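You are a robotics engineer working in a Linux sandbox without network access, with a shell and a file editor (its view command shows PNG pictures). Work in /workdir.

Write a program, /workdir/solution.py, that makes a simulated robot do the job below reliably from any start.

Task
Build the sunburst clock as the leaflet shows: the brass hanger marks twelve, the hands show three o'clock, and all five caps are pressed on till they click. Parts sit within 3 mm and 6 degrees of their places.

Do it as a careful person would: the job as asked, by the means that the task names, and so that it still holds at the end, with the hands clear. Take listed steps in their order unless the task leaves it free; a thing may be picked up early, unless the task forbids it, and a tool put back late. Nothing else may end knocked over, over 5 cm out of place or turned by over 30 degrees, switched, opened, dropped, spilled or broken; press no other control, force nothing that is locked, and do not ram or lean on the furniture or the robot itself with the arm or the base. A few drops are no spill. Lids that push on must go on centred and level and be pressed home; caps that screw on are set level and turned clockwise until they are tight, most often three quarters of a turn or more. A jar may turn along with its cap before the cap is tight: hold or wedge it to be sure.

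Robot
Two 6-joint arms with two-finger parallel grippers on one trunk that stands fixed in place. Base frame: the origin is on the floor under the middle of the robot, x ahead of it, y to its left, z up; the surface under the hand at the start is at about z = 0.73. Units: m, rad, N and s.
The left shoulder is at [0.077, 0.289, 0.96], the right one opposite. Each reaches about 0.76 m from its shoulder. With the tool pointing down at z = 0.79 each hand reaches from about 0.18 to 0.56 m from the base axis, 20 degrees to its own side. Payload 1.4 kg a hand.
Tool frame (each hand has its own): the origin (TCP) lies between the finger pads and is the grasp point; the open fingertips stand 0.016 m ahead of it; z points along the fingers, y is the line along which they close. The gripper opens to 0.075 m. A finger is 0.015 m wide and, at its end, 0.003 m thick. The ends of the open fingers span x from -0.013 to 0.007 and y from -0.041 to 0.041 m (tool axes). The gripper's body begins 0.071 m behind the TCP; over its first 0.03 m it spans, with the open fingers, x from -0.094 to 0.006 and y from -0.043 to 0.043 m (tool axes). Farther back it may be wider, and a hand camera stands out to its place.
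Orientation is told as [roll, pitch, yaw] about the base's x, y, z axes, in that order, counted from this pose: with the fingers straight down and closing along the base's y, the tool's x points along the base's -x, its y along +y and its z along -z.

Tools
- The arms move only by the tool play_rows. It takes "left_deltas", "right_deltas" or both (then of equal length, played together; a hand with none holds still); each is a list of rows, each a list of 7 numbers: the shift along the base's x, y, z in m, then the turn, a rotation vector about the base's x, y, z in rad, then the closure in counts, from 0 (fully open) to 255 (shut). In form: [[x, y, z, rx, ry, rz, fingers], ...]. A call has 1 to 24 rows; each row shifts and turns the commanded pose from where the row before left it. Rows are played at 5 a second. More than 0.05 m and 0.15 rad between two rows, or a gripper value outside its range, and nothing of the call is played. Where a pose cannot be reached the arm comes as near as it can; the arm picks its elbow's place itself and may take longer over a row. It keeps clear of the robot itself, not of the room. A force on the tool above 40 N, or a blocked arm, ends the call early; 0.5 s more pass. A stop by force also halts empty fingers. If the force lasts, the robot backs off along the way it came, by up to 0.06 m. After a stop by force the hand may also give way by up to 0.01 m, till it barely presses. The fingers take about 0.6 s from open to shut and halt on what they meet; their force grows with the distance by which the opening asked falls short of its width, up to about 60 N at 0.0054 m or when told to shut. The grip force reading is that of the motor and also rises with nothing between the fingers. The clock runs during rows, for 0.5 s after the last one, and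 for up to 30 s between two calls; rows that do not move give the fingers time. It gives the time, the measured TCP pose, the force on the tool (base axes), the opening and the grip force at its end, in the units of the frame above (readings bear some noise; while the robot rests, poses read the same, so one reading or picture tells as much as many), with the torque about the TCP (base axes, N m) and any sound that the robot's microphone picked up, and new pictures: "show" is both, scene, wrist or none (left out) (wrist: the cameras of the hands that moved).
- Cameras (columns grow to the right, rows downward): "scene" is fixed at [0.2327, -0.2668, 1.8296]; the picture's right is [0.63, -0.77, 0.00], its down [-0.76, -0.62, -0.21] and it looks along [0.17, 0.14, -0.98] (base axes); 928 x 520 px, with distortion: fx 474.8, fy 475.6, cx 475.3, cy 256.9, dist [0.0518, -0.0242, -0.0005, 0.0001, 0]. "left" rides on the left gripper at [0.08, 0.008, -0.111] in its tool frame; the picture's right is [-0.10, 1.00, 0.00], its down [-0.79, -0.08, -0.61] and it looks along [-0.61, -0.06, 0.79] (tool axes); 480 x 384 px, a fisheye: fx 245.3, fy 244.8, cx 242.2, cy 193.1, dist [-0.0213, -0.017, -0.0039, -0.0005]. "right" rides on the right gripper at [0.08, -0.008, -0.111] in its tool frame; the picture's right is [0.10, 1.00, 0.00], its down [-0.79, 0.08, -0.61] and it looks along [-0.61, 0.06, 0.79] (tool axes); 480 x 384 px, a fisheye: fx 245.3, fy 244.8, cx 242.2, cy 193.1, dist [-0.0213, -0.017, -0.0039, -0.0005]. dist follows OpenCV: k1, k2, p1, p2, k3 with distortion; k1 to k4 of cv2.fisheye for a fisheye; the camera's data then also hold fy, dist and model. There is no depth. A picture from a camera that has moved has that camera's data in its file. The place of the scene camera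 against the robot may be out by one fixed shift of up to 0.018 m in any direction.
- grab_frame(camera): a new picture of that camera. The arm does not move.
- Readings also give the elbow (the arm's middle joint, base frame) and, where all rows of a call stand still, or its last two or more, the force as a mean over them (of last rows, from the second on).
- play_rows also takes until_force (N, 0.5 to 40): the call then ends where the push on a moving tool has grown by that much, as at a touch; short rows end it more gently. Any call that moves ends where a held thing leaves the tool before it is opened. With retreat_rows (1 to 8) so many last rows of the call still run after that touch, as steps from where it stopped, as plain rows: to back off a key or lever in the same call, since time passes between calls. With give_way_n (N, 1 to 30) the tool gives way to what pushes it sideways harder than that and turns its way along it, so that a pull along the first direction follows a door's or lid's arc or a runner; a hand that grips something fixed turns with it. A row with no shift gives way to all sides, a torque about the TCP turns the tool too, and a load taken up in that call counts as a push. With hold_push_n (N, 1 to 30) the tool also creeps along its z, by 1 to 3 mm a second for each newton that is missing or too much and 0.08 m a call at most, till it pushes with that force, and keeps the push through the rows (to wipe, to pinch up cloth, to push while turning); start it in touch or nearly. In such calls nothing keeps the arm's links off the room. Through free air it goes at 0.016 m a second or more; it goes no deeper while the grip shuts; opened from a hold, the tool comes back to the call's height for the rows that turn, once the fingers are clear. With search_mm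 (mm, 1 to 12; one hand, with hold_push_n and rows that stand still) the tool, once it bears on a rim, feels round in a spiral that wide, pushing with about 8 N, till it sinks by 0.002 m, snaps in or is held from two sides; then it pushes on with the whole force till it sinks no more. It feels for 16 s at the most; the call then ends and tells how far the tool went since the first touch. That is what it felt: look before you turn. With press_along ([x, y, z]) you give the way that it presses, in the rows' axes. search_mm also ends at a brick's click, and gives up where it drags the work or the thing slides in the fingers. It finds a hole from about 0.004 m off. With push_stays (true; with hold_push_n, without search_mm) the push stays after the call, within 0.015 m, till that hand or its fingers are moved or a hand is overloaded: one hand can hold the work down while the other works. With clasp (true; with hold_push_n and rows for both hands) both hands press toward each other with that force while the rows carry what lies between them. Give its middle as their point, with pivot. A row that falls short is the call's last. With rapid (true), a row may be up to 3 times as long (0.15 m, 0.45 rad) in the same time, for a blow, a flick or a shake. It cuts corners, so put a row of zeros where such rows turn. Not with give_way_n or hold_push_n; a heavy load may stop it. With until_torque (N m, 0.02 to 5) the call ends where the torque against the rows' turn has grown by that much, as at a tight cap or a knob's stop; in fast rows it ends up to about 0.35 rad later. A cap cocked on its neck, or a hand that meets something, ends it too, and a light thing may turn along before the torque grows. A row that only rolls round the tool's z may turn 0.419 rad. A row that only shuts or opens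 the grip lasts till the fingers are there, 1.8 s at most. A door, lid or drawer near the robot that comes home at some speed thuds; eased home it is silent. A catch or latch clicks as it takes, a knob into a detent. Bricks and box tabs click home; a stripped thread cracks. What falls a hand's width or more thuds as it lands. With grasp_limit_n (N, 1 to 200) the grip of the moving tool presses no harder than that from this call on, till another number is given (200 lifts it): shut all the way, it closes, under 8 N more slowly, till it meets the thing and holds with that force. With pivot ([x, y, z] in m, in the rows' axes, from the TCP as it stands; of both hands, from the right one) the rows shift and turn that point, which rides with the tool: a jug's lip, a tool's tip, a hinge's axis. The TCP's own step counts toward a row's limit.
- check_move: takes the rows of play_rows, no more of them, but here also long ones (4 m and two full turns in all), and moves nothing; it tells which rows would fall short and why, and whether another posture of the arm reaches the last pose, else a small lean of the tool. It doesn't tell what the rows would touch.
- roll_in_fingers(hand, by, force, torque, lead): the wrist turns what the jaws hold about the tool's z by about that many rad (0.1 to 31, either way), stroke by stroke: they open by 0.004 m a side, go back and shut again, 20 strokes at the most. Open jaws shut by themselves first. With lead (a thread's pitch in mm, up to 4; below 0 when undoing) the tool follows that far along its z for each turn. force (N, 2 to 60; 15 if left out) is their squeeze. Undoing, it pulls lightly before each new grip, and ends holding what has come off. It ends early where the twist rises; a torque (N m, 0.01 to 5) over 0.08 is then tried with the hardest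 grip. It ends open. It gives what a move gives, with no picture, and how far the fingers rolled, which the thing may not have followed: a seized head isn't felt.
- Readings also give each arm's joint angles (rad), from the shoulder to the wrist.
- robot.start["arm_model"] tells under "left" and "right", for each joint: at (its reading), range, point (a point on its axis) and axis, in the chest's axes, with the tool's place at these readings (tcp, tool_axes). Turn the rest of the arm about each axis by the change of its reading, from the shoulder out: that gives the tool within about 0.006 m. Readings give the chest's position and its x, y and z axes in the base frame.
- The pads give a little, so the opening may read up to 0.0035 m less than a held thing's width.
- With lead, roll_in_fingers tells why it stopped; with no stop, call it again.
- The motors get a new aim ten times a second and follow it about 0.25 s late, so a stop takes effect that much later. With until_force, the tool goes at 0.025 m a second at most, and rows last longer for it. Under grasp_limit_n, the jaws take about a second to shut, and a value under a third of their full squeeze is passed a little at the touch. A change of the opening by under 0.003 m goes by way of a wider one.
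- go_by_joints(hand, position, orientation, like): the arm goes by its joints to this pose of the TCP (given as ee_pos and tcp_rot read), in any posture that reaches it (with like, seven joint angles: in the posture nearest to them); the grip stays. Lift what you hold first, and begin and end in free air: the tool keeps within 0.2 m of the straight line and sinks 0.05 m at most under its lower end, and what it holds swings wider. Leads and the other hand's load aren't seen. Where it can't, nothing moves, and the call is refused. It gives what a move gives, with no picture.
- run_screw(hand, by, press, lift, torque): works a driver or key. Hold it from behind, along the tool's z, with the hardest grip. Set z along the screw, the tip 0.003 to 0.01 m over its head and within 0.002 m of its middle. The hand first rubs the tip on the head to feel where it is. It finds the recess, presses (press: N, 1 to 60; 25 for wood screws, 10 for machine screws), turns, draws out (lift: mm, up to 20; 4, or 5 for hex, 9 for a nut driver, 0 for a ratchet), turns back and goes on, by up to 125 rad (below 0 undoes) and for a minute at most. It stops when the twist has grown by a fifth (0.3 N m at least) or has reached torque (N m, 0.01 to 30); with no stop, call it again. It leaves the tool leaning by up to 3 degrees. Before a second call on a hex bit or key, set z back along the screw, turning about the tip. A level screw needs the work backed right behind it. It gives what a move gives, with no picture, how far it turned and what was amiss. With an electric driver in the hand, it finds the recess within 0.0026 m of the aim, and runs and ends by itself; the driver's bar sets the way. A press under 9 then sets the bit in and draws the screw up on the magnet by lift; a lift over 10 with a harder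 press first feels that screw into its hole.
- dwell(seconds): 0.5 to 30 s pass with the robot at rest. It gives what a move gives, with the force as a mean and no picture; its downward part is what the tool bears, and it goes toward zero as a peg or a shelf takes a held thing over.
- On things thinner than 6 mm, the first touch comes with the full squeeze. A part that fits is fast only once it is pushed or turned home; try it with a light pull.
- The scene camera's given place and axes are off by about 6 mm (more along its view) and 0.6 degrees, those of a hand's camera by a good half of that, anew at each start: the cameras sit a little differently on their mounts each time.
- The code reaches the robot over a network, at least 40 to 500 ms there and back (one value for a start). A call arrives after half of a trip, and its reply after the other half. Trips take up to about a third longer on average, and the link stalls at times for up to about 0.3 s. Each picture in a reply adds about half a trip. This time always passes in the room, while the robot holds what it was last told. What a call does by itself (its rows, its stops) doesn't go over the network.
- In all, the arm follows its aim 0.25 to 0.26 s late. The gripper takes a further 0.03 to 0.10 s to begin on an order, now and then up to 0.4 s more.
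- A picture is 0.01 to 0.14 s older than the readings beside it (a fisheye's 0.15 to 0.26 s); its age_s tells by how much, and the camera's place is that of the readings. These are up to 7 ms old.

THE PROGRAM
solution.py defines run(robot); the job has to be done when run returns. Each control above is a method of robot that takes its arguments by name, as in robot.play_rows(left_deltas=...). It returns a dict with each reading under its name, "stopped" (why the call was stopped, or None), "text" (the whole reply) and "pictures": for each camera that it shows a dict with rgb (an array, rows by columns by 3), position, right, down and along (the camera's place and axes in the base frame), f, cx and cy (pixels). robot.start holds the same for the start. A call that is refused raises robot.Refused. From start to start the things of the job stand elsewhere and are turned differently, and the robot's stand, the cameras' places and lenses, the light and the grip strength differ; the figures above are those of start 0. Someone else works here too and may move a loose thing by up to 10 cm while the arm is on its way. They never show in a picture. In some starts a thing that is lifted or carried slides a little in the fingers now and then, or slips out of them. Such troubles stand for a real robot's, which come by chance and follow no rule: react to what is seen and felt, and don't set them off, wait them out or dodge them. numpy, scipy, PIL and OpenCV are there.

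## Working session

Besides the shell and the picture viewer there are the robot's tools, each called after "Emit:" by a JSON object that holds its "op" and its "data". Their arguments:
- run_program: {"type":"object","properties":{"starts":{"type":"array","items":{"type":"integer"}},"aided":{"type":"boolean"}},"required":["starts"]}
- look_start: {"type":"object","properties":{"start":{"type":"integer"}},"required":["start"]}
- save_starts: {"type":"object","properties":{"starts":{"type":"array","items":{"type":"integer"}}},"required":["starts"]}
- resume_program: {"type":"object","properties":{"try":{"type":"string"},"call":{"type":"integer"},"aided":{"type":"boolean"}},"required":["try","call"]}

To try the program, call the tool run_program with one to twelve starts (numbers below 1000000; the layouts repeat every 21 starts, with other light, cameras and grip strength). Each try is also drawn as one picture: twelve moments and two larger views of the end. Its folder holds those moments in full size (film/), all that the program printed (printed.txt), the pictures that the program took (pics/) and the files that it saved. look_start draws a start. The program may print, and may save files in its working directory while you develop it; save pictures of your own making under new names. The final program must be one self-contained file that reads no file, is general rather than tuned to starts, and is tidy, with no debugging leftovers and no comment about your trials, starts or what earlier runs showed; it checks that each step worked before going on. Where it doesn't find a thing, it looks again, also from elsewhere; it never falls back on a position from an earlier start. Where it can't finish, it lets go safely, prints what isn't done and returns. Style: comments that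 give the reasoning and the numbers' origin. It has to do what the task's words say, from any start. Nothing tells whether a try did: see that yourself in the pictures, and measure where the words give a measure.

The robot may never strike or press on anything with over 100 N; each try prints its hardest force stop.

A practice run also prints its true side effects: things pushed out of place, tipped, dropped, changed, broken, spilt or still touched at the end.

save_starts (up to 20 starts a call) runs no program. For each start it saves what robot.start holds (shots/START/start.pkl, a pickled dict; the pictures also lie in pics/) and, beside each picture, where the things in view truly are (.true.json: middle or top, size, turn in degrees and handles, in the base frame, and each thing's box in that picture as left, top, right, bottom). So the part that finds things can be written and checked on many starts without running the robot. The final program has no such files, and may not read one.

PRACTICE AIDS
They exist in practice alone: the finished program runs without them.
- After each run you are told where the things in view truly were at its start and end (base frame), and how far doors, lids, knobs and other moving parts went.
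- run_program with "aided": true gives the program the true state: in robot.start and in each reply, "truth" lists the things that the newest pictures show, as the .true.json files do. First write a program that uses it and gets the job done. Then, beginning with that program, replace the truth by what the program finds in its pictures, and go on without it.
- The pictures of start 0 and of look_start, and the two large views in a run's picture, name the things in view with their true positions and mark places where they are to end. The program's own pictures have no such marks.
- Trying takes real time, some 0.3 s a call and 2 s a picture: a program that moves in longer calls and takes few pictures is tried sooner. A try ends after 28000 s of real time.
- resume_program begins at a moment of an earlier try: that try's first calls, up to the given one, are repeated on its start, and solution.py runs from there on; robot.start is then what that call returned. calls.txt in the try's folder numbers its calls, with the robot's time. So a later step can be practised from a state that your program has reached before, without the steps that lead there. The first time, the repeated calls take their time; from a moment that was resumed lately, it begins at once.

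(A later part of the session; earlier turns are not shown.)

View /workdir/runs/023_start12/film.png

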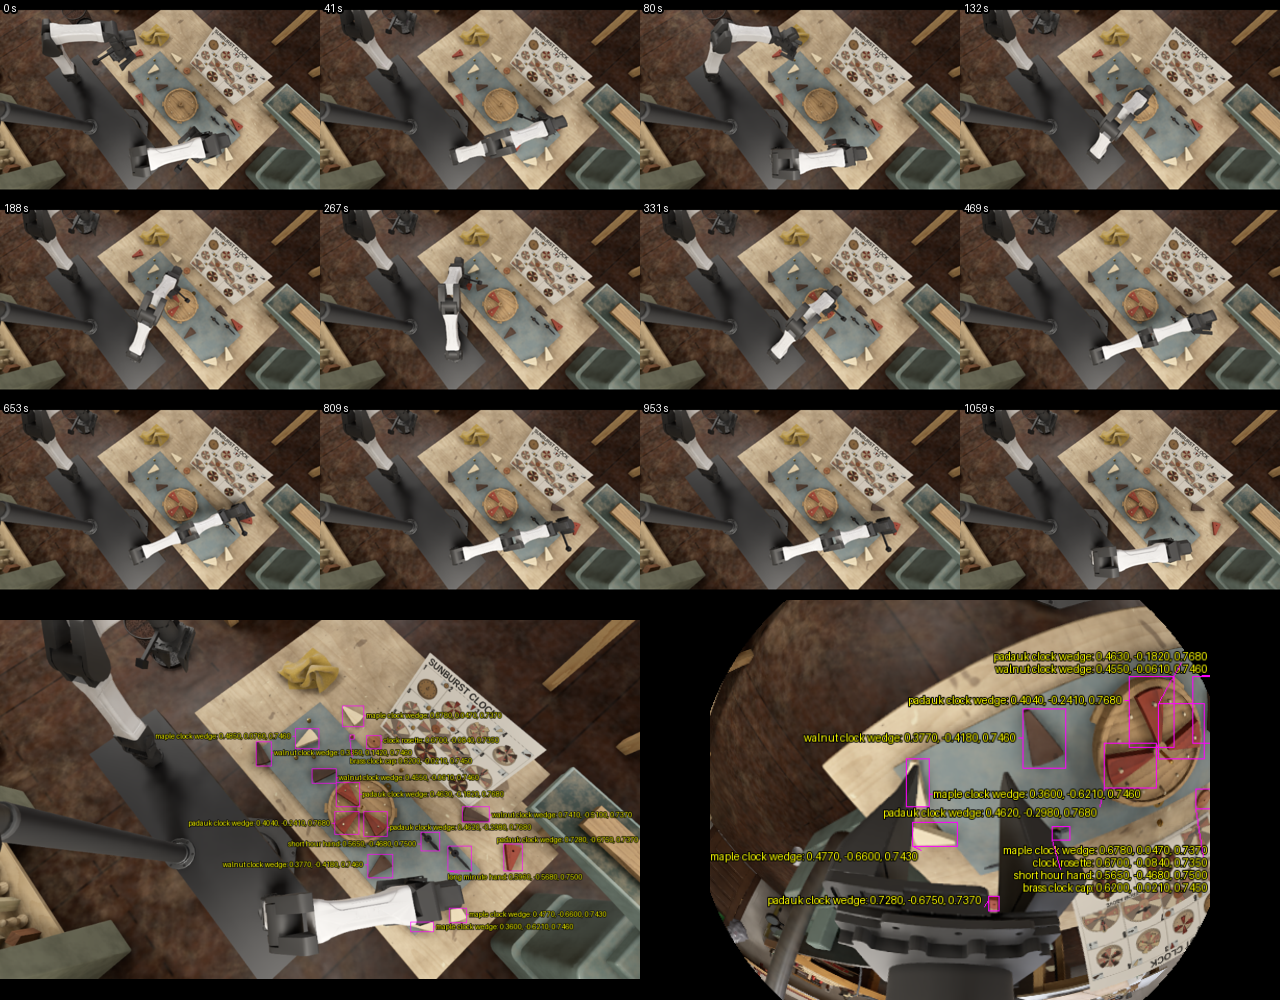

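```bash
cd /workdir; wc -l src/*.py; cat src/80_job.py
```

```text
    87 src/10_geometry.py
    54 src/20_kinematics.py
    93 src/30_shapes.py
   116 src/35_models.py
   126 src/40_vision.py
   149 src/45_calibration.py
   377 src/50_world.py
   184 src/60_arm.py
   183 src/70_grasps.py
   689 src/80_job.py
  2058 total


# ---------------------------------------------------------------- the job

# Places to look from, about each shoulder: azimuth towards the other arm, radius, height over the table, lean, roll, tilt.
SURVEY = {"right": [(22, 0.36, 0.19, 12, 0, 0), (25, 0.40, 0.17, 12, 60, 0), (42, 0.44, 0.17, 15, 80, 0), (40, 0.27, 0.17, 0, 25, 0),
                    (5, 0.24, 0.17, -5, 0, 0), (-30, 0.24, 0.17, -5, 0, 0), (-62, 0.26, 0.17, 0, -25, 0), (-62, 0.45, 0.17, 15, -70, 0),
                    (-42, 0.49, 0.16, 22, -60, 0), (-20, 0.50, 0.15, 25, -50, 0), (-12, 0.50, 0.15, 25, 50, 0),
                    (8, 0.50, 0.15, 25, 60, 0), (25, 0.44, 0.13, 10, -50, 15)],
          "left": [(40, 0.38, 0.19, 15, 0, 0), (50, 0.42, 0.17, 15, 45, 0), (52, 0.46, 0.15, 20, -30, -12), (30, 0.50, 0.15, 25, -50, 0),
                   (18, 0.50, 0.15, 25, 55, 0), (-5, 0.47, 0.17, 20, 55, 0), (-5, 0.27, 0.17, 0, 0, 0), (30, 0.24, 0.17, -5, 0, 0)]}
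PARKED = (-35, 0.28, 0.2, 0, 0, 0)

# A part's place on the clock; `pin` is how far its pin or the arbor reaches above its underside there.
Goal = namedtuple("Goal", "name pose pin")


def leaflet_steps(clock):
    """The kinds in the leaflet's order, each with its places."""
    def on_pins(hours, seat, top):
        return [Goal(f"at {hour or 12}", clock @ hour_frame(hour) @ shift(PIN_CIRCLE, 0, seat), top - seat) for hour in hours]

    def on_arbor(hour, seat):
        return [Goal("on the arbor", clock @ hour_frame(hour) @ shift(z=seat * MM), ARBOR_TOP - seat * MM)]

    return [(PADAUK, on_pins((0, 3, 6, 9), FLOOR, TALL_PIN)), (MAPLE, on_pins((1, 4, 7, 10), FLOOR, SHORT_PIN)),
            (WALNUT, on_pins((2, 5, 8, 11), FLOOR, SHORT_PIN)), (CAP, on_pins((0, 3, 6, 9), DIAL, TALL_PIN)),
            (ROSETTE, on_arbor(0, 35.3)), (HOUR_HAND, on_arbor(3, 45.2)), (MINUTE_HAND, on_arbor(0, 54.2)), (CAP, on_arbor(0, 63.5))]


def is_over(part, goal):
    """A picture tells a place to some 3 mm. A wedge's turn on its pin is set right by its neighbours; a hand's is not."""
    step = difference(part.pose, goal.pose)
    return norm(step[:2]) < 4.5 * MM and (part.kind.is_round or abs(step[5]) < (4 if part.kind in HANDS else 9) * DEG)


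def perched_on(seat):
    """Beside its hole a short pin holds a wedge up, with its point on the floor."""
    return seat @ shift(z=SHORT_PIN - FLOOR) @ ry(-np.arcsin((SHORT_PIN - FLOOR) / (PIN_CIRCLE - WEDGE_TIP)))


def about_shoulder(arm, azimuth, radius, height, lean, roll, tilt):
    inward = DEG if arm.side == "right" else -DEG
    return shift(*arm.chain.root[:2]) @ rz(azimuth * inward) @ shift(radius, 0, TABLE + height) \
        @ ry(-lean * DEG) @ rx(tilt * inward) @ rz(roll * inward) @ DOWN


class Load:
    """A part in the fingers: its pose in the tool's frame as it was gripped, and as it was last seen."""

    def __init__(self, part, in_hand, width, fine):
        self.part, self.kind, self.width, self.fine = part, part.kind, width, fine
        self.gripped = self.in_hand = in_hand

    def tool_for(self, pose):
        return pose @ inverse(self.in_hand)


Plan = namedtuple("Plan", "cost part arm grasp width opening fine direct risk")


class Builder:
    """Surveys the table and then fits part after part. The right arm fits, since the base stands before it;
    a part that it can't take in a grasp that suits the clock is first laid out afresh by either arm."""

    def __init__(self, robot):
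        self.arms = [Arm(robot, "right"), Arm(robot, "left")]
        self.fitter, self.active = self.arms[0], None
        self.world = self.load = None
        self.tables = {kind: grasp_table(kind) for upright in KINDS for kind in upright.postures}
        self.last_place, self.chance = np.zeros(3), np.random.default_rng(0)

    # ------------------------------------------------------------ looking

    def survey(self):
        """Calibrates each arm on the board and the base, and maps the table from the same pictures."""
        board, views = None, []
        for arm in self.arms:
            arm.regain_command()
        for arm, other in (self.arms, self.arms[::-1]):
            other.follow(np.linspace(other.q, other.joints(about_shoulder(other, *PARKED)), 30), speed=0.2)
            own = []
            for place in SURVEY[arm.side]:
                arm.follow(np.linspace(arm.q, arm.chain.joints(about_shoulder(arm, *place)), 30), speed=0.2)
                own.append(arm.photograph())
            calibration = arm.calibration
            calibration.learn_mount(own)
            board = rough_calibration(calibration, own, board)
            self.world = self.world or World(board)
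            for _ in range(2):
                calibration.covariance = calibration.basis @ calibration.basis.T
                fits = [calibration.learn(view, self.world.landmarks, board, [(self.world.landmarks, board)]) for view in own]
            trace("calibrated", arm.side, calibration.errors[3:9] / DEG, np.array([fit.support if fit else 0 for fit in fits]))  #DBG
            arm.white = self.world.white(own)
            for view in own:
                view.white = arm.white
            views += own
            self.active = arm
        self.world.learn_surroundings(views)
        self.world.search(views, 0.35)

    def look(self, arm, resting_at=None):
        """Takes a picture, places the arm by the board and the base in it, and measures how the load sits in the fingers."""
        view, world, load = arm.photograph(), self.world, self.load
        held = [(load.kind.shape, arm.pose @ load.in_hand)] if load else []
        fit = arm.calibration.learn(view, world.landmarks, world.board, world.blockers(arm.pose[:3, 3]) + held)
        before = arm.pose  #DBG
        arm.correction = view.pose @ inverse(arm.calibration.tool(view.q) @ arm.calibration.mount)
        trace("    look", fit and round(fit.support, 2), fit and fit.count, difference(arm.correction @ before, before) * SC)  #DBG
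        known = len(world.parts)
        world.forget_moved(view, held)
        if resting_at is not None:
            load.gripped = inverse(arm.pose) @ shift(z=resting_at - (arm.pose @ load.gripped)[2, 3]) @ arm.pose @ load.gripped
        if load:
            self.measure_load(arm, view)
        elif len(world.parts) < known:
            world.search([view], 0.55)
        return view

    def measure_load(self, arm, view):
        load, tool = self.load, arm.pose
        axes = np.kron(np.eye(2), tool[:3, :3])

        def fit_from(in_hand, scale, height=np.inf):
            # The pads fix a part across their faces far better than along them.
            prior = axes @ spread(np.array([1.5, 0.7, 1]) * MM * scale, np.array([1.2, 2.5, 1.5]) * DEG * scale) @ axes.T
            prior -= np.outer(prior[2], prior[2]) / (prior[2, 2] + height ** 2)
            return fit_edges(view, load.kind.shape, tool @ in_hand, prior, self.world.blockers(tool[:3, 3]))

        # A part's size in the picture tells its distance to 2 mm only; its height is known better from where it lay.
        fits = [fit_from(load.gripped, 1, 0.1 * MM)]
        # A cap mirrors what lies under it: its edges are faint, and they don't tell its tilt.
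        if fits[0].support < (0.35 if load.kind.upright is CAP else 0.6):
            # The part has slid, or turned until its sides lie on the pads.
            upward = inverse(load.gripped)[:3, :3].T[:, 2]
            starts = [load.in_hand, load.gripped]
            starts += [TIP @ nudge(np.eye(4), np.r_[0, 0, 0, upward * turn * DEG]) @ inverse(TIP) @ load.gripped
                       for turn in (-24, -12, 12, 24) if not load.kind.is_round and load.kind.upright is not CAP]
            fits += [fit_from(start, 2) for start in starts]
        # A freer fit gains up to 0.1 from shadows alone, and more by hiding edges behind other parts.
        fit = max(fits, key=lambda fit: fit.support * min((fit.count + 1) / (fits[0].count + 1), 1) + 0.11 * (fit is fits[0]))
        trace("    load", fits[0].support, fit.support, fit.count, difference(inverse(tool) @ fit.pose, load.gripped) * SC)  #DBG
        snap(view, "load", [(load.kind.shape, fit.pose, ()), (self.world.landmarks, self.world.board, self.world.blockers(tool[:3, 3]) + [(load.kind.shape, fit.pose)])], fit.pose[:3, 3])  #DBG
        if fit.support > 0.35:
            load.in_hand = inverse(tool) @ fit.pose
            if fit is not fits[0]:
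                load.gripped = load.in_hand

    def find(self, kind, most=None):
        """Looks for a missing part from so many places at the most, first from where its last place is best seen."""
        # Chance varies the places, so that a second search sees things in another light.
        places = [(arm, about_shoulder(arm, *place + self.chance.uniform(-1, 1, 6) * (5, 0, 0.015, 0, 12, 0)))
                  for arm in self.arms for place in SURVEY[arm.side]]

        def remoteness(item):
            camera = item[1] @ item[0].calibration.mount
            return norm(hit_level(camera[:3, 3], camera[:3, 2] - 0.4 * camera[:3, 1], BOARD_TOP) - self.last_place)

        places.sort(key=remoteness)
        views, missing = [], self.world.missing(kind)
        for arm, place in (places[:3] + sorted(places[3:], key=lambda item: item[0] is not places[2][0]))[:most]:
            self.travel(arm, place)
            views.append(self.look(arm))
            self.world.search(views[-1:], 0.55)
            if self.world.missing(kind) < missing:
                return
        self.world.search(views, 0.35)

    def find_again(self, kind, view):
        """A part has slipped or has been moved; unknown, it could get in the way."""
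        missing = self.world.missing(kind)
        self.world.search([view], 0.55)
        if self.world.missing(kind) == missing > 0:
            self.find(kind, 3)

    def loose(self, kind):
        return [part for part in self.world.parts if part.kind.upright is kind and not part.fitted]

    # ------------------------------------------------------------ going from place to place

    def travel(self, arm, target):
        """Up, across and down, no higher than needed: a part that slips then has no long way to fall."""
        if self.active is not arm:
            self.park(self.active)
            self.active, arm.command = arm, None  # a stop of one arm also resets the other's command
        arm.regain_command()
        arm.forget_place()
        obstacles, start = Obstacles(self.world.heights()), arm.pose
        carried = apply(self.load.in_hand, self.load.kind.tops[::4] * (1, 1, 0)) if self.load else TIP[None, :3, 3]
        for z in TABLE + np.arange(0.03, 0.25, 0.008):
            ends = np.array([arm.raised(start, z), arm.raised(target, z)])
            poses = arm.calibration.tool(np.linspace(*arm.joints(ends), 60))
            swing = arm.joints(shift(z=np.linspace(*ends[:, 2, 3], 60) - poses[:, 2, 3]) @ poses)
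            swing[:, 2] = np.maximum(swing[:, 2], 0.1)
            poses = arm.calibration.tool(swing)
            points = apply(poses, carried)
            spare = (points[..., 2] - obstacles.far[cells(points)]).min() - (7 * MM if self.load else 0)
            # In motion the arm may hang 1 cm below its path, and a load may droop in the fingers.
            if min(obstacles.room(poses, arm.width, obstacles.far).min(), spare) > 0.011:
                break
        paths = [arm.line(start, ends[0]), swing, arm.line(ends[1], target)]
        arm.follow(*[path for path in paths if abs(path[-1] - path[0]).max() > 0.003], speed=0.13 if self.load else 0.18)

    def park(self, arm):
        self.travel(arm, about_shoulder(arm, *PARKED))

    def rise(self, arm, by):
        arm.move(arm.raised(arm.pose, arm.pose[2, 3] + by))

    # ------------------------------------------------------------ choosing

    def near(self, part):
        return [arm for arm in self.arms if norm(part.middle[:2] - arm.chain.root[:2]) < 0.8]

    def fit_costs(self, kind, goals, in_hand, width, obstacles):
        """For each way of holding a part, the costs of its goals, and of each pose that looks the same there.
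        A wedge may be let go up to 9 mm above its seat."""
        return np.stack([place_costs(self.fitter, shift(z=9 * MM * (kind in WEDGES)) @ turned(kind, goal.pose), in_hand, width,
                                     obstacles, goal.pin + 6 * MM, 1.5) for goal in goals], 1)

    def grasp_values(self, kind, goals):
        """What remains to be paid after each grasp of a kind, if the part goes on at once."""
        table = self.tables[kind]
        values = np.where(table.fine, 0.0, np.inf)
        if kind is kind.upright and goals:
            obstacles = Obstacles(self.world.heights([part for part in self.world.parts if not part.fitted]))
            values[table.fine] = self.fit_costs(kind, goals, inverse(table.pose[table.fine]), table.width[table.fine], obstacles).min((1, 2))
        return values

    def plan(self, part, goals, without=()):
        """The cheapest way to take a part: straight to a goal, or to lay it out afresh, which costs 4 more.
        The cost of the picking alone is its risk."""
        table, obstacles = self.tables[part.kind], Obstacles(self.world.heights([part, *without]))
        values, plans = self.grasp_values(part.kind, goals), []
        upright = part.kind is part.kind.upright
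        for arm in self.near(part):
            costs, openings = pick_costs(arm, turned(part.kind, part.pose), table, obstacles)
            grasps = turned(part.kind, np.eye(4)) @ table.pose[:, None]
            for other, grasp in part.tried:
                step = difference(grasps, grasp)
                costs += 1.5 * (other is arm) * np.exp(-norm(step[..., 3:]) / 0.25)
            onward = values + (0 if upright else 4) if goals and (arm is self.fitter or not upright) else np.inf + values
            aside = (4 if upright else 8) + 3 * part.moves
            total = costs + np.minimum(onward, aside)[:, None] + 0.7 * (arm is not self.active)
            n, k = np.unravel_index(total.argmin(), total.shape)
            plans.append(Plan(total[n, k], part, arm, grasps[n, k], table.width[n], openings[n, k], table.fine[n],
                              upright and onward[n] < aside, costs[n, k]))
        return min(plans, key=lambda plan: plan.cost, default=Plan(np.inf, part, *[None] * 6, np.inf))

    def advance(self, kind, goals):
        """One move towards fitting a part of a kind; a goal that is reached leaves the list."""
        if not self.loose(kind):
            self.find(kind)
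        if not self.loose(kind):
            raise Trouble(f"no loose {kind.name} is to be seen")
        for part, (n, goal) in product(self.loose(kind), enumerate(goals)):
            if is_over(part, goal) and self.is_down(part, goal):
< truncated lines 270-433 >
...side = apply(inverse(level) @ part.pose, kind.tops[::3] * (1, 1, 0))

        def badness(pose, risk):
            return min(risk, 15) + 40 * min(norm(apply(pose, np.r_[kind.middle, 0])[:2] - arm.chain.root[:2]) for arm in self.arms)

        options = []
        for contact, direction, poses in shoves(kind):
            frames = level @ poses
            points = apply(frames, underside)
            # It may slide on over a step that it already rests on, but not up a new one.
            free = (heights[cells(points)] < np.maximum(points[..., 2], heights[cells(points[0])].max()) + MM).all(1)
            last = np.cumprod(free).sum() - 1
            for n in range(last, 2, -4):
                pose = (resting_poses(kind, frames[n], heights) or [frames[n]])[0]
                after = min(pick_costs(arm, turned(kind, pose), self.tables[kind], obstacles)[0].min() for arm in self.near(part))
                # After a shove that failed, chance has a say, so that another one is tried.
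                gain = badness(part.pose, risk) - badness(pose, after) - 0.15 * n - 2 * len(part.tried) * self.chance.random()
                options += [(gain, frames[:n + 1], contact, direction)] * bool(after < risk - 1 or np.isinf(risk))
        for gain, frames, contact, direction in sorted(options, key=lambda option: -option[0]):
            # Behind a far edge the leaning fingers come to rest on that edge, and hook it.
            for (behind, resting), arm in product(np.array([(11, 2.5), (6, 5)]) * MM, self.near(part)):
                tips = apply(frames, np.r_[contact - behind * direction, 0][None])[:, 0]
                tips[:, 2] = max(part.pose[2, 3], self.world.ground[cells(tips)].max() - MM) + max(kind.height - 11 * MM, 0)
                tools, costs = touch_poses(arm, tips[0])
                paths = shift(*(tips - tips[0]).T)[:, None] @ tools
                ends = shift(z=resting) @ paths[np.linspace(0, len(tips) - 1, len(tips) // 4 + 2).astype(int)]
                costs = costs + (effort(arm, ends, 10 * MM) + np.where(obstacles.room(ends, 0.0) > 0, 0, np.inf)).max(0)
                if np.isfinite(costs.min()):
                    trace("SHOVE", kind.name, part.middle * 1e3, arm.side, "risk", risk, "gain", gain, difference(frames[-1], frames[0])[[0, 1, 5]] * SC[[0, 1, 5]], behind * 1e3, "lean", 180 - slope(tools[costs.argmin()]) / DEG, costs.min())  #DBG
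                    self.push_along(arm, part, paths[:, costs.argmin()], frames[-1] @ inverse(frames[0]))
                    return True
        return False

    def push_along(self, arm, part, path, motion):
        before = part.pose
        part.tried.append((arm, inverse(part.pose) @ path[0]))
        self.travel(arm, shift(z=19 * MM) @ path[0])
        arm.grip(20)
        if not self.confirm(arm, part):
            return
        path, before = shift(*(part.pose - before)[:2, 3]) @ path, part.pose
        arm.settle(shift(z=15 * MM) @ path[0], 2 * MM, 4 * MM, 2)
        arm.follow(arm.line(arm.pose, path[0]), arm.joints(path), speed=0.035)
        # Where the fingers bear on the part or the table, friction holds the soft arm back.
        for pull in (1.5, 3):
            behind = arm.miss(path[-1]) * (1, 1, 0)
            trace("   behind", arm.miss(path[-1]) * 1e3)  #DBG
            if norm(behind) > 7 * MM:
                arm.move(path[-1], 0.035, pull * unit(behind))
        # The fingers back away, so as not to take the part along as they rise.
        arm.move(arm.raised(shift(*4 * MM * unit(path[-2, :3, 3] - path[-1, :3, 3])) @ arm.pose, arm.pose[2, 3] + 25 * MM))
        part.pose = motion @ part.pose
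        arm.open(50 * MM)
        self.confirm(arm, part)
        if part in self.world.parts and norm(part.pose[:2, 3] - before[:2, 3]) + 0.03 * abs(heading(inverse(before) @ part.pose)) > 0.012:
            part.tried = []

    # ------------------------------------------------------------ fitting

    def offset(self, pose):
        """The load's shift and turn from a pose, in that pose's axes."""
        return difference(inverse(pose) @ self.fitter.pose @ self.load.in_hand, np.eye(4))

    def hover(self, pose):
        """Brings the load to a pose by eye; a hole is only 0.55 mm wider than its pin all round."""
        for _ in range(3):
            self.fitter.settle(self.load.tool_for(pose), 0.5 * MM, 0.9 * MM)
            self.look(self.fitter)
            if norm(self.offset(pose)[:2]) < 0.7 * MM:
                break
        trace("   hover", self.offset(pose) * SC)  #DBG

    def fit(self, goals):
        """Sets the load on its pin and lets go. False if it is held in a way that suits no goal, or won't go on."""
        arm, load, world = self.fitter, self.load, self.world
        costs = self.fit_costs(load.kind, goals, load.in_hand[None], load.width, Obstacles(world.heights()))[0]
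        costs += 0.15 * norm(difference(np.array([load.tool_for(turned(load.kind, goal.pose)) for goal in goals]), arm.pose)[..., 3:])
        if np.isinf(costs.min()):
            return False
        g, k = np.unravel_index(costs.argmin(), costs.shape)
        seat, pin = turned(load.kind, goals[g].pose)[k], goals[g].pin
        trace("FIT", load.kind.name, goals[g].name, costs.min())  #DBG
        self.last_place = seat[:3, 3]
        if not (self.drop_in if load.kind in INLAYS else self.thread)(seat, pin):
            self.rise(arm, 20 * MM)
            load.part.moves -= 1
            load.part.doubted = True
            return False
        is_home = self.touches_dial() if load.kind in INLAYS else arm.snapped
        part = self.release(arm, load.kind, seat)
        part.is_home = is_home
        if not is_home:
            self.confirm(arm, part)
        return True

    def is_down(self, part, goal):
        """A cap is heard to go home. The dark gaps round an inlaid wedge make it seem higher than it is, so it is felt."""
        arm = self.fitter
        if part.kind in INLAYS and not part.is_home:
            tools, costs = touch_poses(arm, apply(goal.pose, np.array([-7 * MM, 0, WEDGE_THICK + 14 * MM])))
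            room = Obstacles(self.world.heights([part])).room(shift(z=-12 * MM) @ tools, 0.0)
            costs += effort(arm, tools, -19 * MM) + 0.3 * norm(difference(tools, arm.pose)[:, 3:]) + 10 * (room < 0)
            self.travel(arm, tools[costs.argmin()])
            arm.grip(15)
            self.look(arm)
            arm.settle(tools[costs.argmin()], 2 * MM, 5 * MM, 2)
            part.is_home = self.touches_dial()
            self.rise(arm, 20 * MM)
            if not part.is_home and part.pose[2, 3] < goal.pose[2, 3] + 3 * MM:
                part.pose = perched_on(goal.pose)
        return part.is_home if part.kind in (*INLAYS, CAP) else abs(part.pose[2, 3] - goal.pose[2, 3]) < 3 * MM

    def touches_dial(self):
        """Lowers the shut fingertips. True if they stop at the dial's height; a wedge on top of its pin is 5 mm higher."""
        arm, dial = self.fitter, self.world.clock[2, 3] + DIAL
        arm.move(shift(z=dial - 6 * MM - lowest_point(arm.pose, 0.0)) @ arm.pose, 0.03)
        trace("   felt", (lowest_point(arm.pose, 0.0) - dial) * 1e3)  #DBG
        is_level = abs(lowest_point(arm.pose, 0.0) - dial) < 2.6 * MM
        self.rise(arm, 8 * MM)
        return is_level

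    def thread(self, seat, pin):
        """Tries the load on its pin, at the place seen and then round it, and takes it down to its seat."""
        arm, load = self.fitter, self.load
        # A picture leaves open how deep a cap sits in the fingers, and so where its hole is. Its rim is set on the pin first.
        first = shift(*4 * MM * (load.kind is CAP) * load.tool_for(seat)[:3, 1]) @ seat
        self.travel(arm, load.tool_for(first @ shift(z=pin + 7 * MM)))
        self.look(arm)
        if load.kind is CAP:
            arm.settle(load.tool_for(first @ shift(z=pin + 4 * MM)), 1.2 * MM, 2 * MM, 2)
            self.back_off(seat, pin, min(self.lower(first, pin), 0))
        for aside in np.vstack([np.zeros((4, 2)), circle(0.9 * MM, 4), circle(1.6 * MM, 5)]):
            aim = seat @ shift(*aside)
            self.hover(aim @ shift(z=pin + 2.3 * MM))
            sunk = self.lower(aim, pin)
            # A cap goes only 2.5 mm onto its pin before it has to be pressed.
            if load.kind is CAP and sunk > 1.2 * MM and self.press_home():
                return True
            if load.kind is not CAP and sunk > 3.3 * MM:
                arm.move(load.tool_for(aim), 0.04)
                trace("   down", self.offset(seat) * SC)  #DBG
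                return True
            self.back_off(seat, pin, sunk)
        return False

    def lower(self, aim, pin):
        """Sets the load down with about 2 N, and tells how far below the pin's top it has got."""
        self.fitter.step(self.load.tool_for(aim @ shift(z=pin - 6 * MM)), in_free_air=False)
        trace("   try sunk", (pin - self.offset(aim)[2]) * 1e3, self.offset(aim) * SC, self.fitter.reply["right_ft_force"])  #DBG
        return pin - self.offset(aim)[2]

    def back_off(self, seat, pin, sunk):
        """Lifts the load off the pin. If it stood on top, that tells how deep it sits in the fingers."""
        if sunk < 1.2 * MM:
            self.look(self.fitter, resting_at=seat[2, 3] + pin)
        self.fitter.step(shift(z=max(sunk, 0) + 3.5 * MM) @ self.fitter.pose, in_free_air=False)

    def press_home(self):
        """A cap snaps on at 8 to 15 N. From about 25 N on the wrist folds, and the board may slide."""
        arm, start = self.fitter, self.fitter.pose
        for force in (10, 15, 20):
            if not arm.snapped:
                arm.move(start, force=(0, 0, -force))
                trace("   pressed", force, arm.miss(start) * 1e3, arm.reply["right_ft_force"], arm.snapped)  #DBG
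        # The cap may have slid up in the fingers, and a light pull would take it off again.
        arm.move(start, force=(0, 0, -4 * arm.snapped))
        return arm.snapped

    def drop_in(self, seat, pin):
        """The fingers would meet the neighbours before a wedge is on its short pin. So it is let go just above the pin
        and nudged to and fro between the open fingers; if they then shut on nothing, it has dropped into place."""
        arm, load = self.fitter, self.load
        beside = sum(np.sign(apply(inverse(seat), part.middle)[1]) for part in self.world.parts
                     if part.fitted and norm(part.pose[:3, 3] - seat[:3, 3]) < 0.05)
        clear = self.world.clock[2, 3] + DIAL + 1.5 * MM

        def above_neighbours(pose):
            return shift(z=max(0, clear - lowest_point(load.tool_for(pose), load.width))) @ pose

        # It comes down 15 mm further out, where the gap is 4 mm wider on each side, and slides in over the rim and the pin.
        entry, over_pin = seat @ shift(15 * MM, -1.5 * MM * beside), above_neighbours(seat @ shift(z=pin + 1.5 * MM))
        low = shift(z=over_pin[2, 3] - seat[2, 3] + 1.5 * MM) @ entry
        self.travel(arm, load.tool_for(shift(z=WEDGE_THICK + 6 * MM) @ entry))
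        self.look(arm)
        arm.settle(load.tool_for(shift(z=WEDGE_THICK + 3 * MM) @ entry), 1.5 * MM, 2.5 * MM, 2)
        arm.move(load.tool_for(low), 0.03)
        arm.settle(load.tool_for(low), 3 * MM, 1.2 * MM, 2)
        trace("   slot", self.offset(low) * SC, self.offset(seat)[2] * 1e3)  #DBG
        if self.offset(seat)[2] > WEDGE_THICK - MM:
            return False
        arm.move(load.tool_for(shift(z=MM) @ over_pin), 0.02)
        self.look(arm)
        perched = perched_on(seat)
        for outward in np.array([0, 0, -0.8, 0.8, 0, -1.4, 1.4]) * MM:
            self.hover(shift(*outward * seat[:3, 0]) @ over_pin)
            arm.open(arm.width + 4.5 * MM)
            cage = shift(z=clear - lowest_point(arm.pose, arm.width)) @ arm.pose
            for across in np.array([1, -1, 0]) * (-beside or 1):
                arm.move(shift(*3.5 * MM * across * seat[:3, 1]) @ cage, 0.015)
                trace("      cage", (inverse(seat) @ arm.pose - inverse(seat) @ cage)[:3, 3] * 1e3)  #DBG
            arm.settle(cage, 2 * MM, 0.9 * MM, 2)
            arm.grip(15)
            trace("   drop", outward * 1e3, "width", arm.width * 1e3, arm.miss(cage) * 1e3)  #DBG
            if arm.width < 0.5 * load.width:
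                return True
            across = load.in_hand[1, 3]
            load.gripped = load.in_hand = inverse(arm.pose) @ shift(*outward * seat[:3, 0]) @ perched
            load.gripped[1, 3] = across
            self.look(arm)
            trace("   perched", self.offset(seat) * SC)  #DBG
            over_pin = above_neighbours(shift(z=1.5 * MM) @ perched)
        return False

    # ------------------------------------------------------------ all of it

    def recover(self):
        """After trouble: puts down what is still held, gets clear and looks round."""
        arm, load = self.active, self.load
        arm.command = None
        arm.regain_command()
        if load and arm.width > 0.4 * load.width and not arm.snapped:
            with suppress(Trouble):
                self.rise(arm, 20 * MM)
            with suppress(Trouble):
                self.lay_out(arm, [])
        if self.load and arm.width > 0.4 * load.width:
            corners = apply(arm.pose @ load.in_hand, load.kind.tops * (1, 1, 0))
            with suppress(Trouble):
                arm.move(shift(z=-(corners[:, 2] - self.world.heights()[cells(corners)]).min().clip(0)) @ arm.pose)
                self.release(arm, load.kind, arm.pose @ load.in_hand)
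        lost, self.load = self.load, None
        with suppress(Trouble):
            arm.open(max(arm.width + 10 * MM, 30 * MM))
        if lost:
            self.last_place = arm.pose[:3, 3]
        with suppress(Trouble):
            self.rise(arm, 35 * MM)
        with suppress(Trouble):
            arm.regain_command()
            view = self.look(arm)
            if lost:
                self.find_again(lost.kind.upright, view)

    def build(self):
        self.survey()
        steps = leaflet_steps(self.world.clock)
        self.world.seats = [(kind, goal.pose) for kind, goals in steps for goal in goals if kind is not CAP]
        self.world.seats += [(kind, perched_on(seat)) for kind, seat in self.world.seats if kind in INLAYS]
        for kind, goals in steps:
            for _ in range(8 * len(goals) + 8):
                if not goals:
                    break
                try:
                    self.advance(kind, goals)
                except Trouble as trouble:
                    print(str(trouble)[:90])
                    trace("TROUBLE", trouble)  #DBG
                    self.recover()
            if goals:
                break
        with suppress(Trouble):
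            self.park(self.active)
        for kind, goals in steps:
            for goal in goals:
                print("Not done:", kind.name, goal.name)


def run(robot):
    Builder(robot).build()
```

```bash
cd /workdir; sed -n 266,436p src/80_job.py
```

```text
            return
        if np.isinf(plan.cost):
            self.last_place = plan.part.middle
            self.world.forget(plan.part)
            self.find(kind, 3)
            raise Trouble(f"the {kind.name} is out of reach")
        if self.pick(plan) and not (plan.direct and self.fit(goals)):
            self.lay_out(plan.arm, goals)
            plan.part.tried = [(plan.arm, plan.grasp)] * bool(plan.direct)

    def set_free(self, plan):
        """A part that no safe grasp fits is either hemmed in by a neighbour, which is moved, or is shoved to a better place."""
        part = plan.part
        for other in self.world.parts:
            if other is not part and not other.fitted and other.kind not in HANDS and other.moves < 2 \
                    and norm(other.middle - part.middle) < 0.17 and self.plan(part, [], [other]).risk < 5:
                clearing = self.plan(other, [])
                if clearing.risk < 5:
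                    if self.pick(clearing):
                        self.lay_out(clearing.arm, [], part)
                    return True
        return (part.kind not in HANDS or np.isinf(plan.risk)) and self.shove(part, plan.risk)

    # ------------------------------------------------------------ handling

    def confirm(self, arm, part):
        """Looks at a part from just above it. True if it lies about as it was thought to."""
        world, known = self.world, list(self.world.parts)
        view = self.look(arm)
        seen = world.relocate(part, view)
        step = difference(seen.pose, part.pose)
        trace("   seen", seen.kind.name, seen.quality, step * SC)  #DBG
        snap(view, "seen", [(seen.kind.shape, seen.pose, ())], part.middle)  #DBG
        self.last_place = part.middle
        # On bare ground a part that isn't there scores about 0.2; the base is full of edges.
        least = 0.38 if world.on_base(part) else 0.3
        if seen.quality < least or part not in world.parts or world.clash(seen, part):
            world.forget(part)
            if not any(other.kind is part.kind and other not in known for other in world.parts):
                self.find_again(part.kind.upright, view)
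            return False
        same = seen.kind is part.kind and norm(seen.middle - part.middle) < 12 * MM and norm(step[3:]) < 10 * DEG
        part.kind, part.pose, part.quality = seen.kind, seen.pose, seen.quality
        return same

    def pick(self, plan):
        arm, part = plan.arm, plan.part
        trace("PICK", part.kind.name, part.middle * 1e3, arm.side, "cost", plan.cost, "risk", plan.risk, "direct" * int(plan.direct), "fine" * int(plan.fine), "lean", 180 - slope(plan.grasp) / DEG, "turn", wrap(np.arctan2(plan.grasp[0, 1], plan.grasp[1, 1]), np.pi) / DEG, "z", lowest_point(plan.grasp, plan.width) * 1e3, "w", plan.width * 1e3, plan.opening * 1e3)  #DBG
        part.tried.append((arm, plan.grasp))
        above = shift(z=part.kind.height + 8 * MM - (plan.grasp @ TIP)[2, 3])
        self.travel(arm, above @ part.pose @ plan.grasp)
        arm.open(plan.opening)
        if not self.confirm(arm, part):
            return False
        target, grounded = part.pose @ plan.grasp, is_grounded(plan.grasp, plan.width)
        if arm.chain.margin(arm.joints(target)) < 0.005 \
                or Obstacles(self.world.heights([part])).room(target, plan.opening) < -(4 if grounded else 2) * MM:
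            trace("   no longer fits")  #DBG
            return False
        arm.settle(shift(z=-5 * MM) @ above @ target, 1.5 * MM, 10 * MM, 2)
        if grounded:
            # Commanded 6 mm into the ground, the soft arm rests on it with about 2 N.
            for deeper in (6 * MM, 12 * MM):
                arm.move(shift(z=-deeper) @ target, 0.04)
                trace("      miss", arm.miss(target) * 1e3)  #DBG
                if arm.miss(target)[2] > -MM:
                    break
        else:
            arm.move(target, 0.04)
            arm.settle(target, 1.5 * MM, 1.2 * MM)
        if norm(arm.miss(target)[:2]) > 6 * MM or not -3 * MM < arm.miss(target)[2] < 7 * MM:
            raise Trouble(f"the fingers didn't get down beside the {part.kind.name}")
        arm.grip(40 if part.kind is CAP else 20)
        arm.snapped = False
        in_hand = inverse(arm.pose) @ part.pose
        in_hand[1, 3] = inverse(plan.grasp)[1, 3]
        trace("   gripped", arm.width * 1e3, arm.miss(target) * 1e3)  #DBG
        if part.kind in HANDS:
            self.world.block_bonus[part.kind] = -0.15
        if arm.width < 0.5 * plan.width:
            raise Trouble(f"the fingers missed the {part.kind.name}")
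        # A cap is 14.6 mm across and 11.8 mm high, and the pads give by about 0.6 mm.
        if part.kind in (CAP, UPTURNED_CAP) and arm.width < 12.5 * MM:
            part.kind, part.pose = LYING_CAP, shift(*part.pose[:3, 3]) @ rz(np.arctan2(arm.pose[1, 1], arm.pose[0, 1]))
            raise Trouble("the cap lies on its side")
        if part.kind in HANDS:
            paint(self.world.fixed, prism(circle(13 * MM, 12), -BLOCK, 0), part.pose)
        self.world.forget(part)
        self.load = Load(part, in_hand, plan.width, plan.fine)
        self.rise(arm, 18 * MM)
        self.look(arm)
        if arm.width < 0.4 * plan.width:
            raise Trouble(f"the {part.kind.name} was left behind")
        return True

    def release(self, arm, kind, pose):
        """Lets go of the load, which is then taken to lie at a pose."""
        part, width = self.load.part, max(self.load.width, arm.width + 2 * MM)
        arm.move(arm.pose)
        arm.open(width + 8 * MM)
        part.kind, part.pose, part.is_home, part.tried, self.load = kind, pose, arm.snapped, [], None
        self.world.parts.append(part)
        self.rise(arm, 28 * MM)
        return part

    def lay_out(self, arm, goals, clear_of=None):
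        """Puts the load down on a free, level spot from which the next grasp is easy; a cap is turned towards upright."""
        load, world = self.load, self.world
        kind, rest, result = load.kind, np.eye(4), np.eye(4)
        if load.fine and kind is not kind.upright:
            # Tipped by 70 degrees a cap falls the rest of a quarter turn by itself.
            rest = tipped(load.in_hand)
            corners = apply(rest, kind.corners)
            rest = shift(*-corners[:, :2].mean(0), -corners[:, 2].min()) @ rest
            crown = rest[:3, :3] @ kind.crown
            kind, result = CAP if crown[2] > 0.7 else LYING_CAP, rz(np.arctan2(crown[1], crown[0]))
        # If the part has rolled in the fingers, one of them may reach below it.
        rest = shift(z=max(0, 2 * MM - lowest_point(load.tool_for(rest), load.width + 8 * MM))) @ rest
        heights = world.heights()
        uneven = (heights > world.ground) | ~world.in_play | world.unexplained | (world.base_distance < 0.13) | (abs(world.board_depth) < CELL)
        room = cv2.distanceTransform((~uneven).astype(np.uint8), cv2.DIST_L2, 3) * CELL
        spots = np.dstack([MAP, world.ground])[::10, ::10][room[::10, ::10] > 0.02]
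        spots = spots[np.all([abs(norm(spots[:, :2] - one.chain.root[:2]) - 0.42) < 0.16 for one in (arm, self.fitter)], 0)]
        frames = shift(*spots.T)[:, None] @ rz(np.arange(0, 360, 30) * DEG)
        lying = frames @ result @ shift(*-kind.middle)
        spare = room[cells(apply(lying, kind.tops[::6]))].min(-1)
        costs = np.where(spare > 5 * MM, 0.02 / (spare + 1e-6), np.inf) + 2 * norm(spots - arm.pose[:3, 3])[:, None] \
            + 0.5 * (spots[:, 2:] < BOARD_TOP)
        if clear_of:
            costs += 5 * (norm(spots - clear_of.middle) < 0.22)[:, None]
        poses, obstacles, ok = frames @ rest @ shift(*-load.kind.middle), Obstacles(heights), np.isfinite(costs)
        costs[ok] += place_costs(arm, poses[ok], load.in_hand[None], load.width, obstacles, 20 * MM, 0.3)[0]
        table, values = self.tables[kind], self.grasp_values(kind, goals)
        onward, ok = np.full(costs.shape, 10.0), np.isfinite(costs)
        useful = np.isfinite(values)
        picks = place_costs(self.fitter, lying[ok], inverse(table.pose[useful]), table.width[useful] + 6 * MM, obstacles, 15 * MM, 1.5)
        onward[ok] = (picks + (table.cost + values)[useful, None]).min(0, initial=10)
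        costs += onward.min(1, keepdims=True) if kind.is_round else onward
        if not np.isfinite(costs.min(initial=np.inf)):
            raise Trouble(f"there is no room to put down the {kind.name}")
        best = np.unravel_index(costs.argmin(), costs.shape)
        trace("LAY", kind.name, spots[best[0]] * 1e3, "cost", costs[best], "onward", onward[best], "spare", spare[best] * 1e3)  #DBG
        self.travel(arm, load.tool_for(shift(z=20 * MM) @ poses[best]))
        self.look(arm)
        arm.move(load.tool_for(poses[best]), 0.04)
        arm.settle(load.tool_for(poses[best]), 5 * MM, 1.5 * MM, 2)
        lying = shift(*-arm.miss(load.tool_for(poses[best]))[:2]) @ lying[best]
        part = self.release(arm, kind, lying)
        part.moves += kind is load.kind
        self.last_place = part.middle

    def shove(self, part, risk):
        """Slides or turns a part with the shut fingertips, to where it is safer to grip, or else nearer. False if nothing helps."""
        kind, heights = part.kind, self.world.heights([part])
        obstacles, level = Obstacles(heights), shift(*part.pose[:2, 3]) @ rz(heading(part.pose))
        underside = apply(inverse(level) @ part.pose, kind.tops[::3] * (1, 1, 0))

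        def badness(pose, risk):
            return min(risk, 15) + 40 * min(norm(apply(pose, np.r_[kind.middle, 0])[:2] - arm.chain.root[:2]) for arm in self.arms)

        options = []
        for contact, direction, poses in shoves(kind):
            frames = level @ poses
            points = apply(frames, underside)
            # It may slide on over a step that it already rests on, but not up a new one.
            free = (heights[cells(points)] < np.maximum(points[..., 2], heights[cells(points[0])].max()) + MM).all(1)
            last = np.cumprod(free).sum() - 1
            for n in range(last, 2, -4):
                pose = (resting_poses(kind, frames[n], heights) or [frames[n]])[0]
                after = min(pick_costs(arm, turned(kind, pose), self.tables[kind], obstacles)[0].min() for arm in self.near(part))
                # After a shove that failed, chance has a say, so that another one is tried.
```

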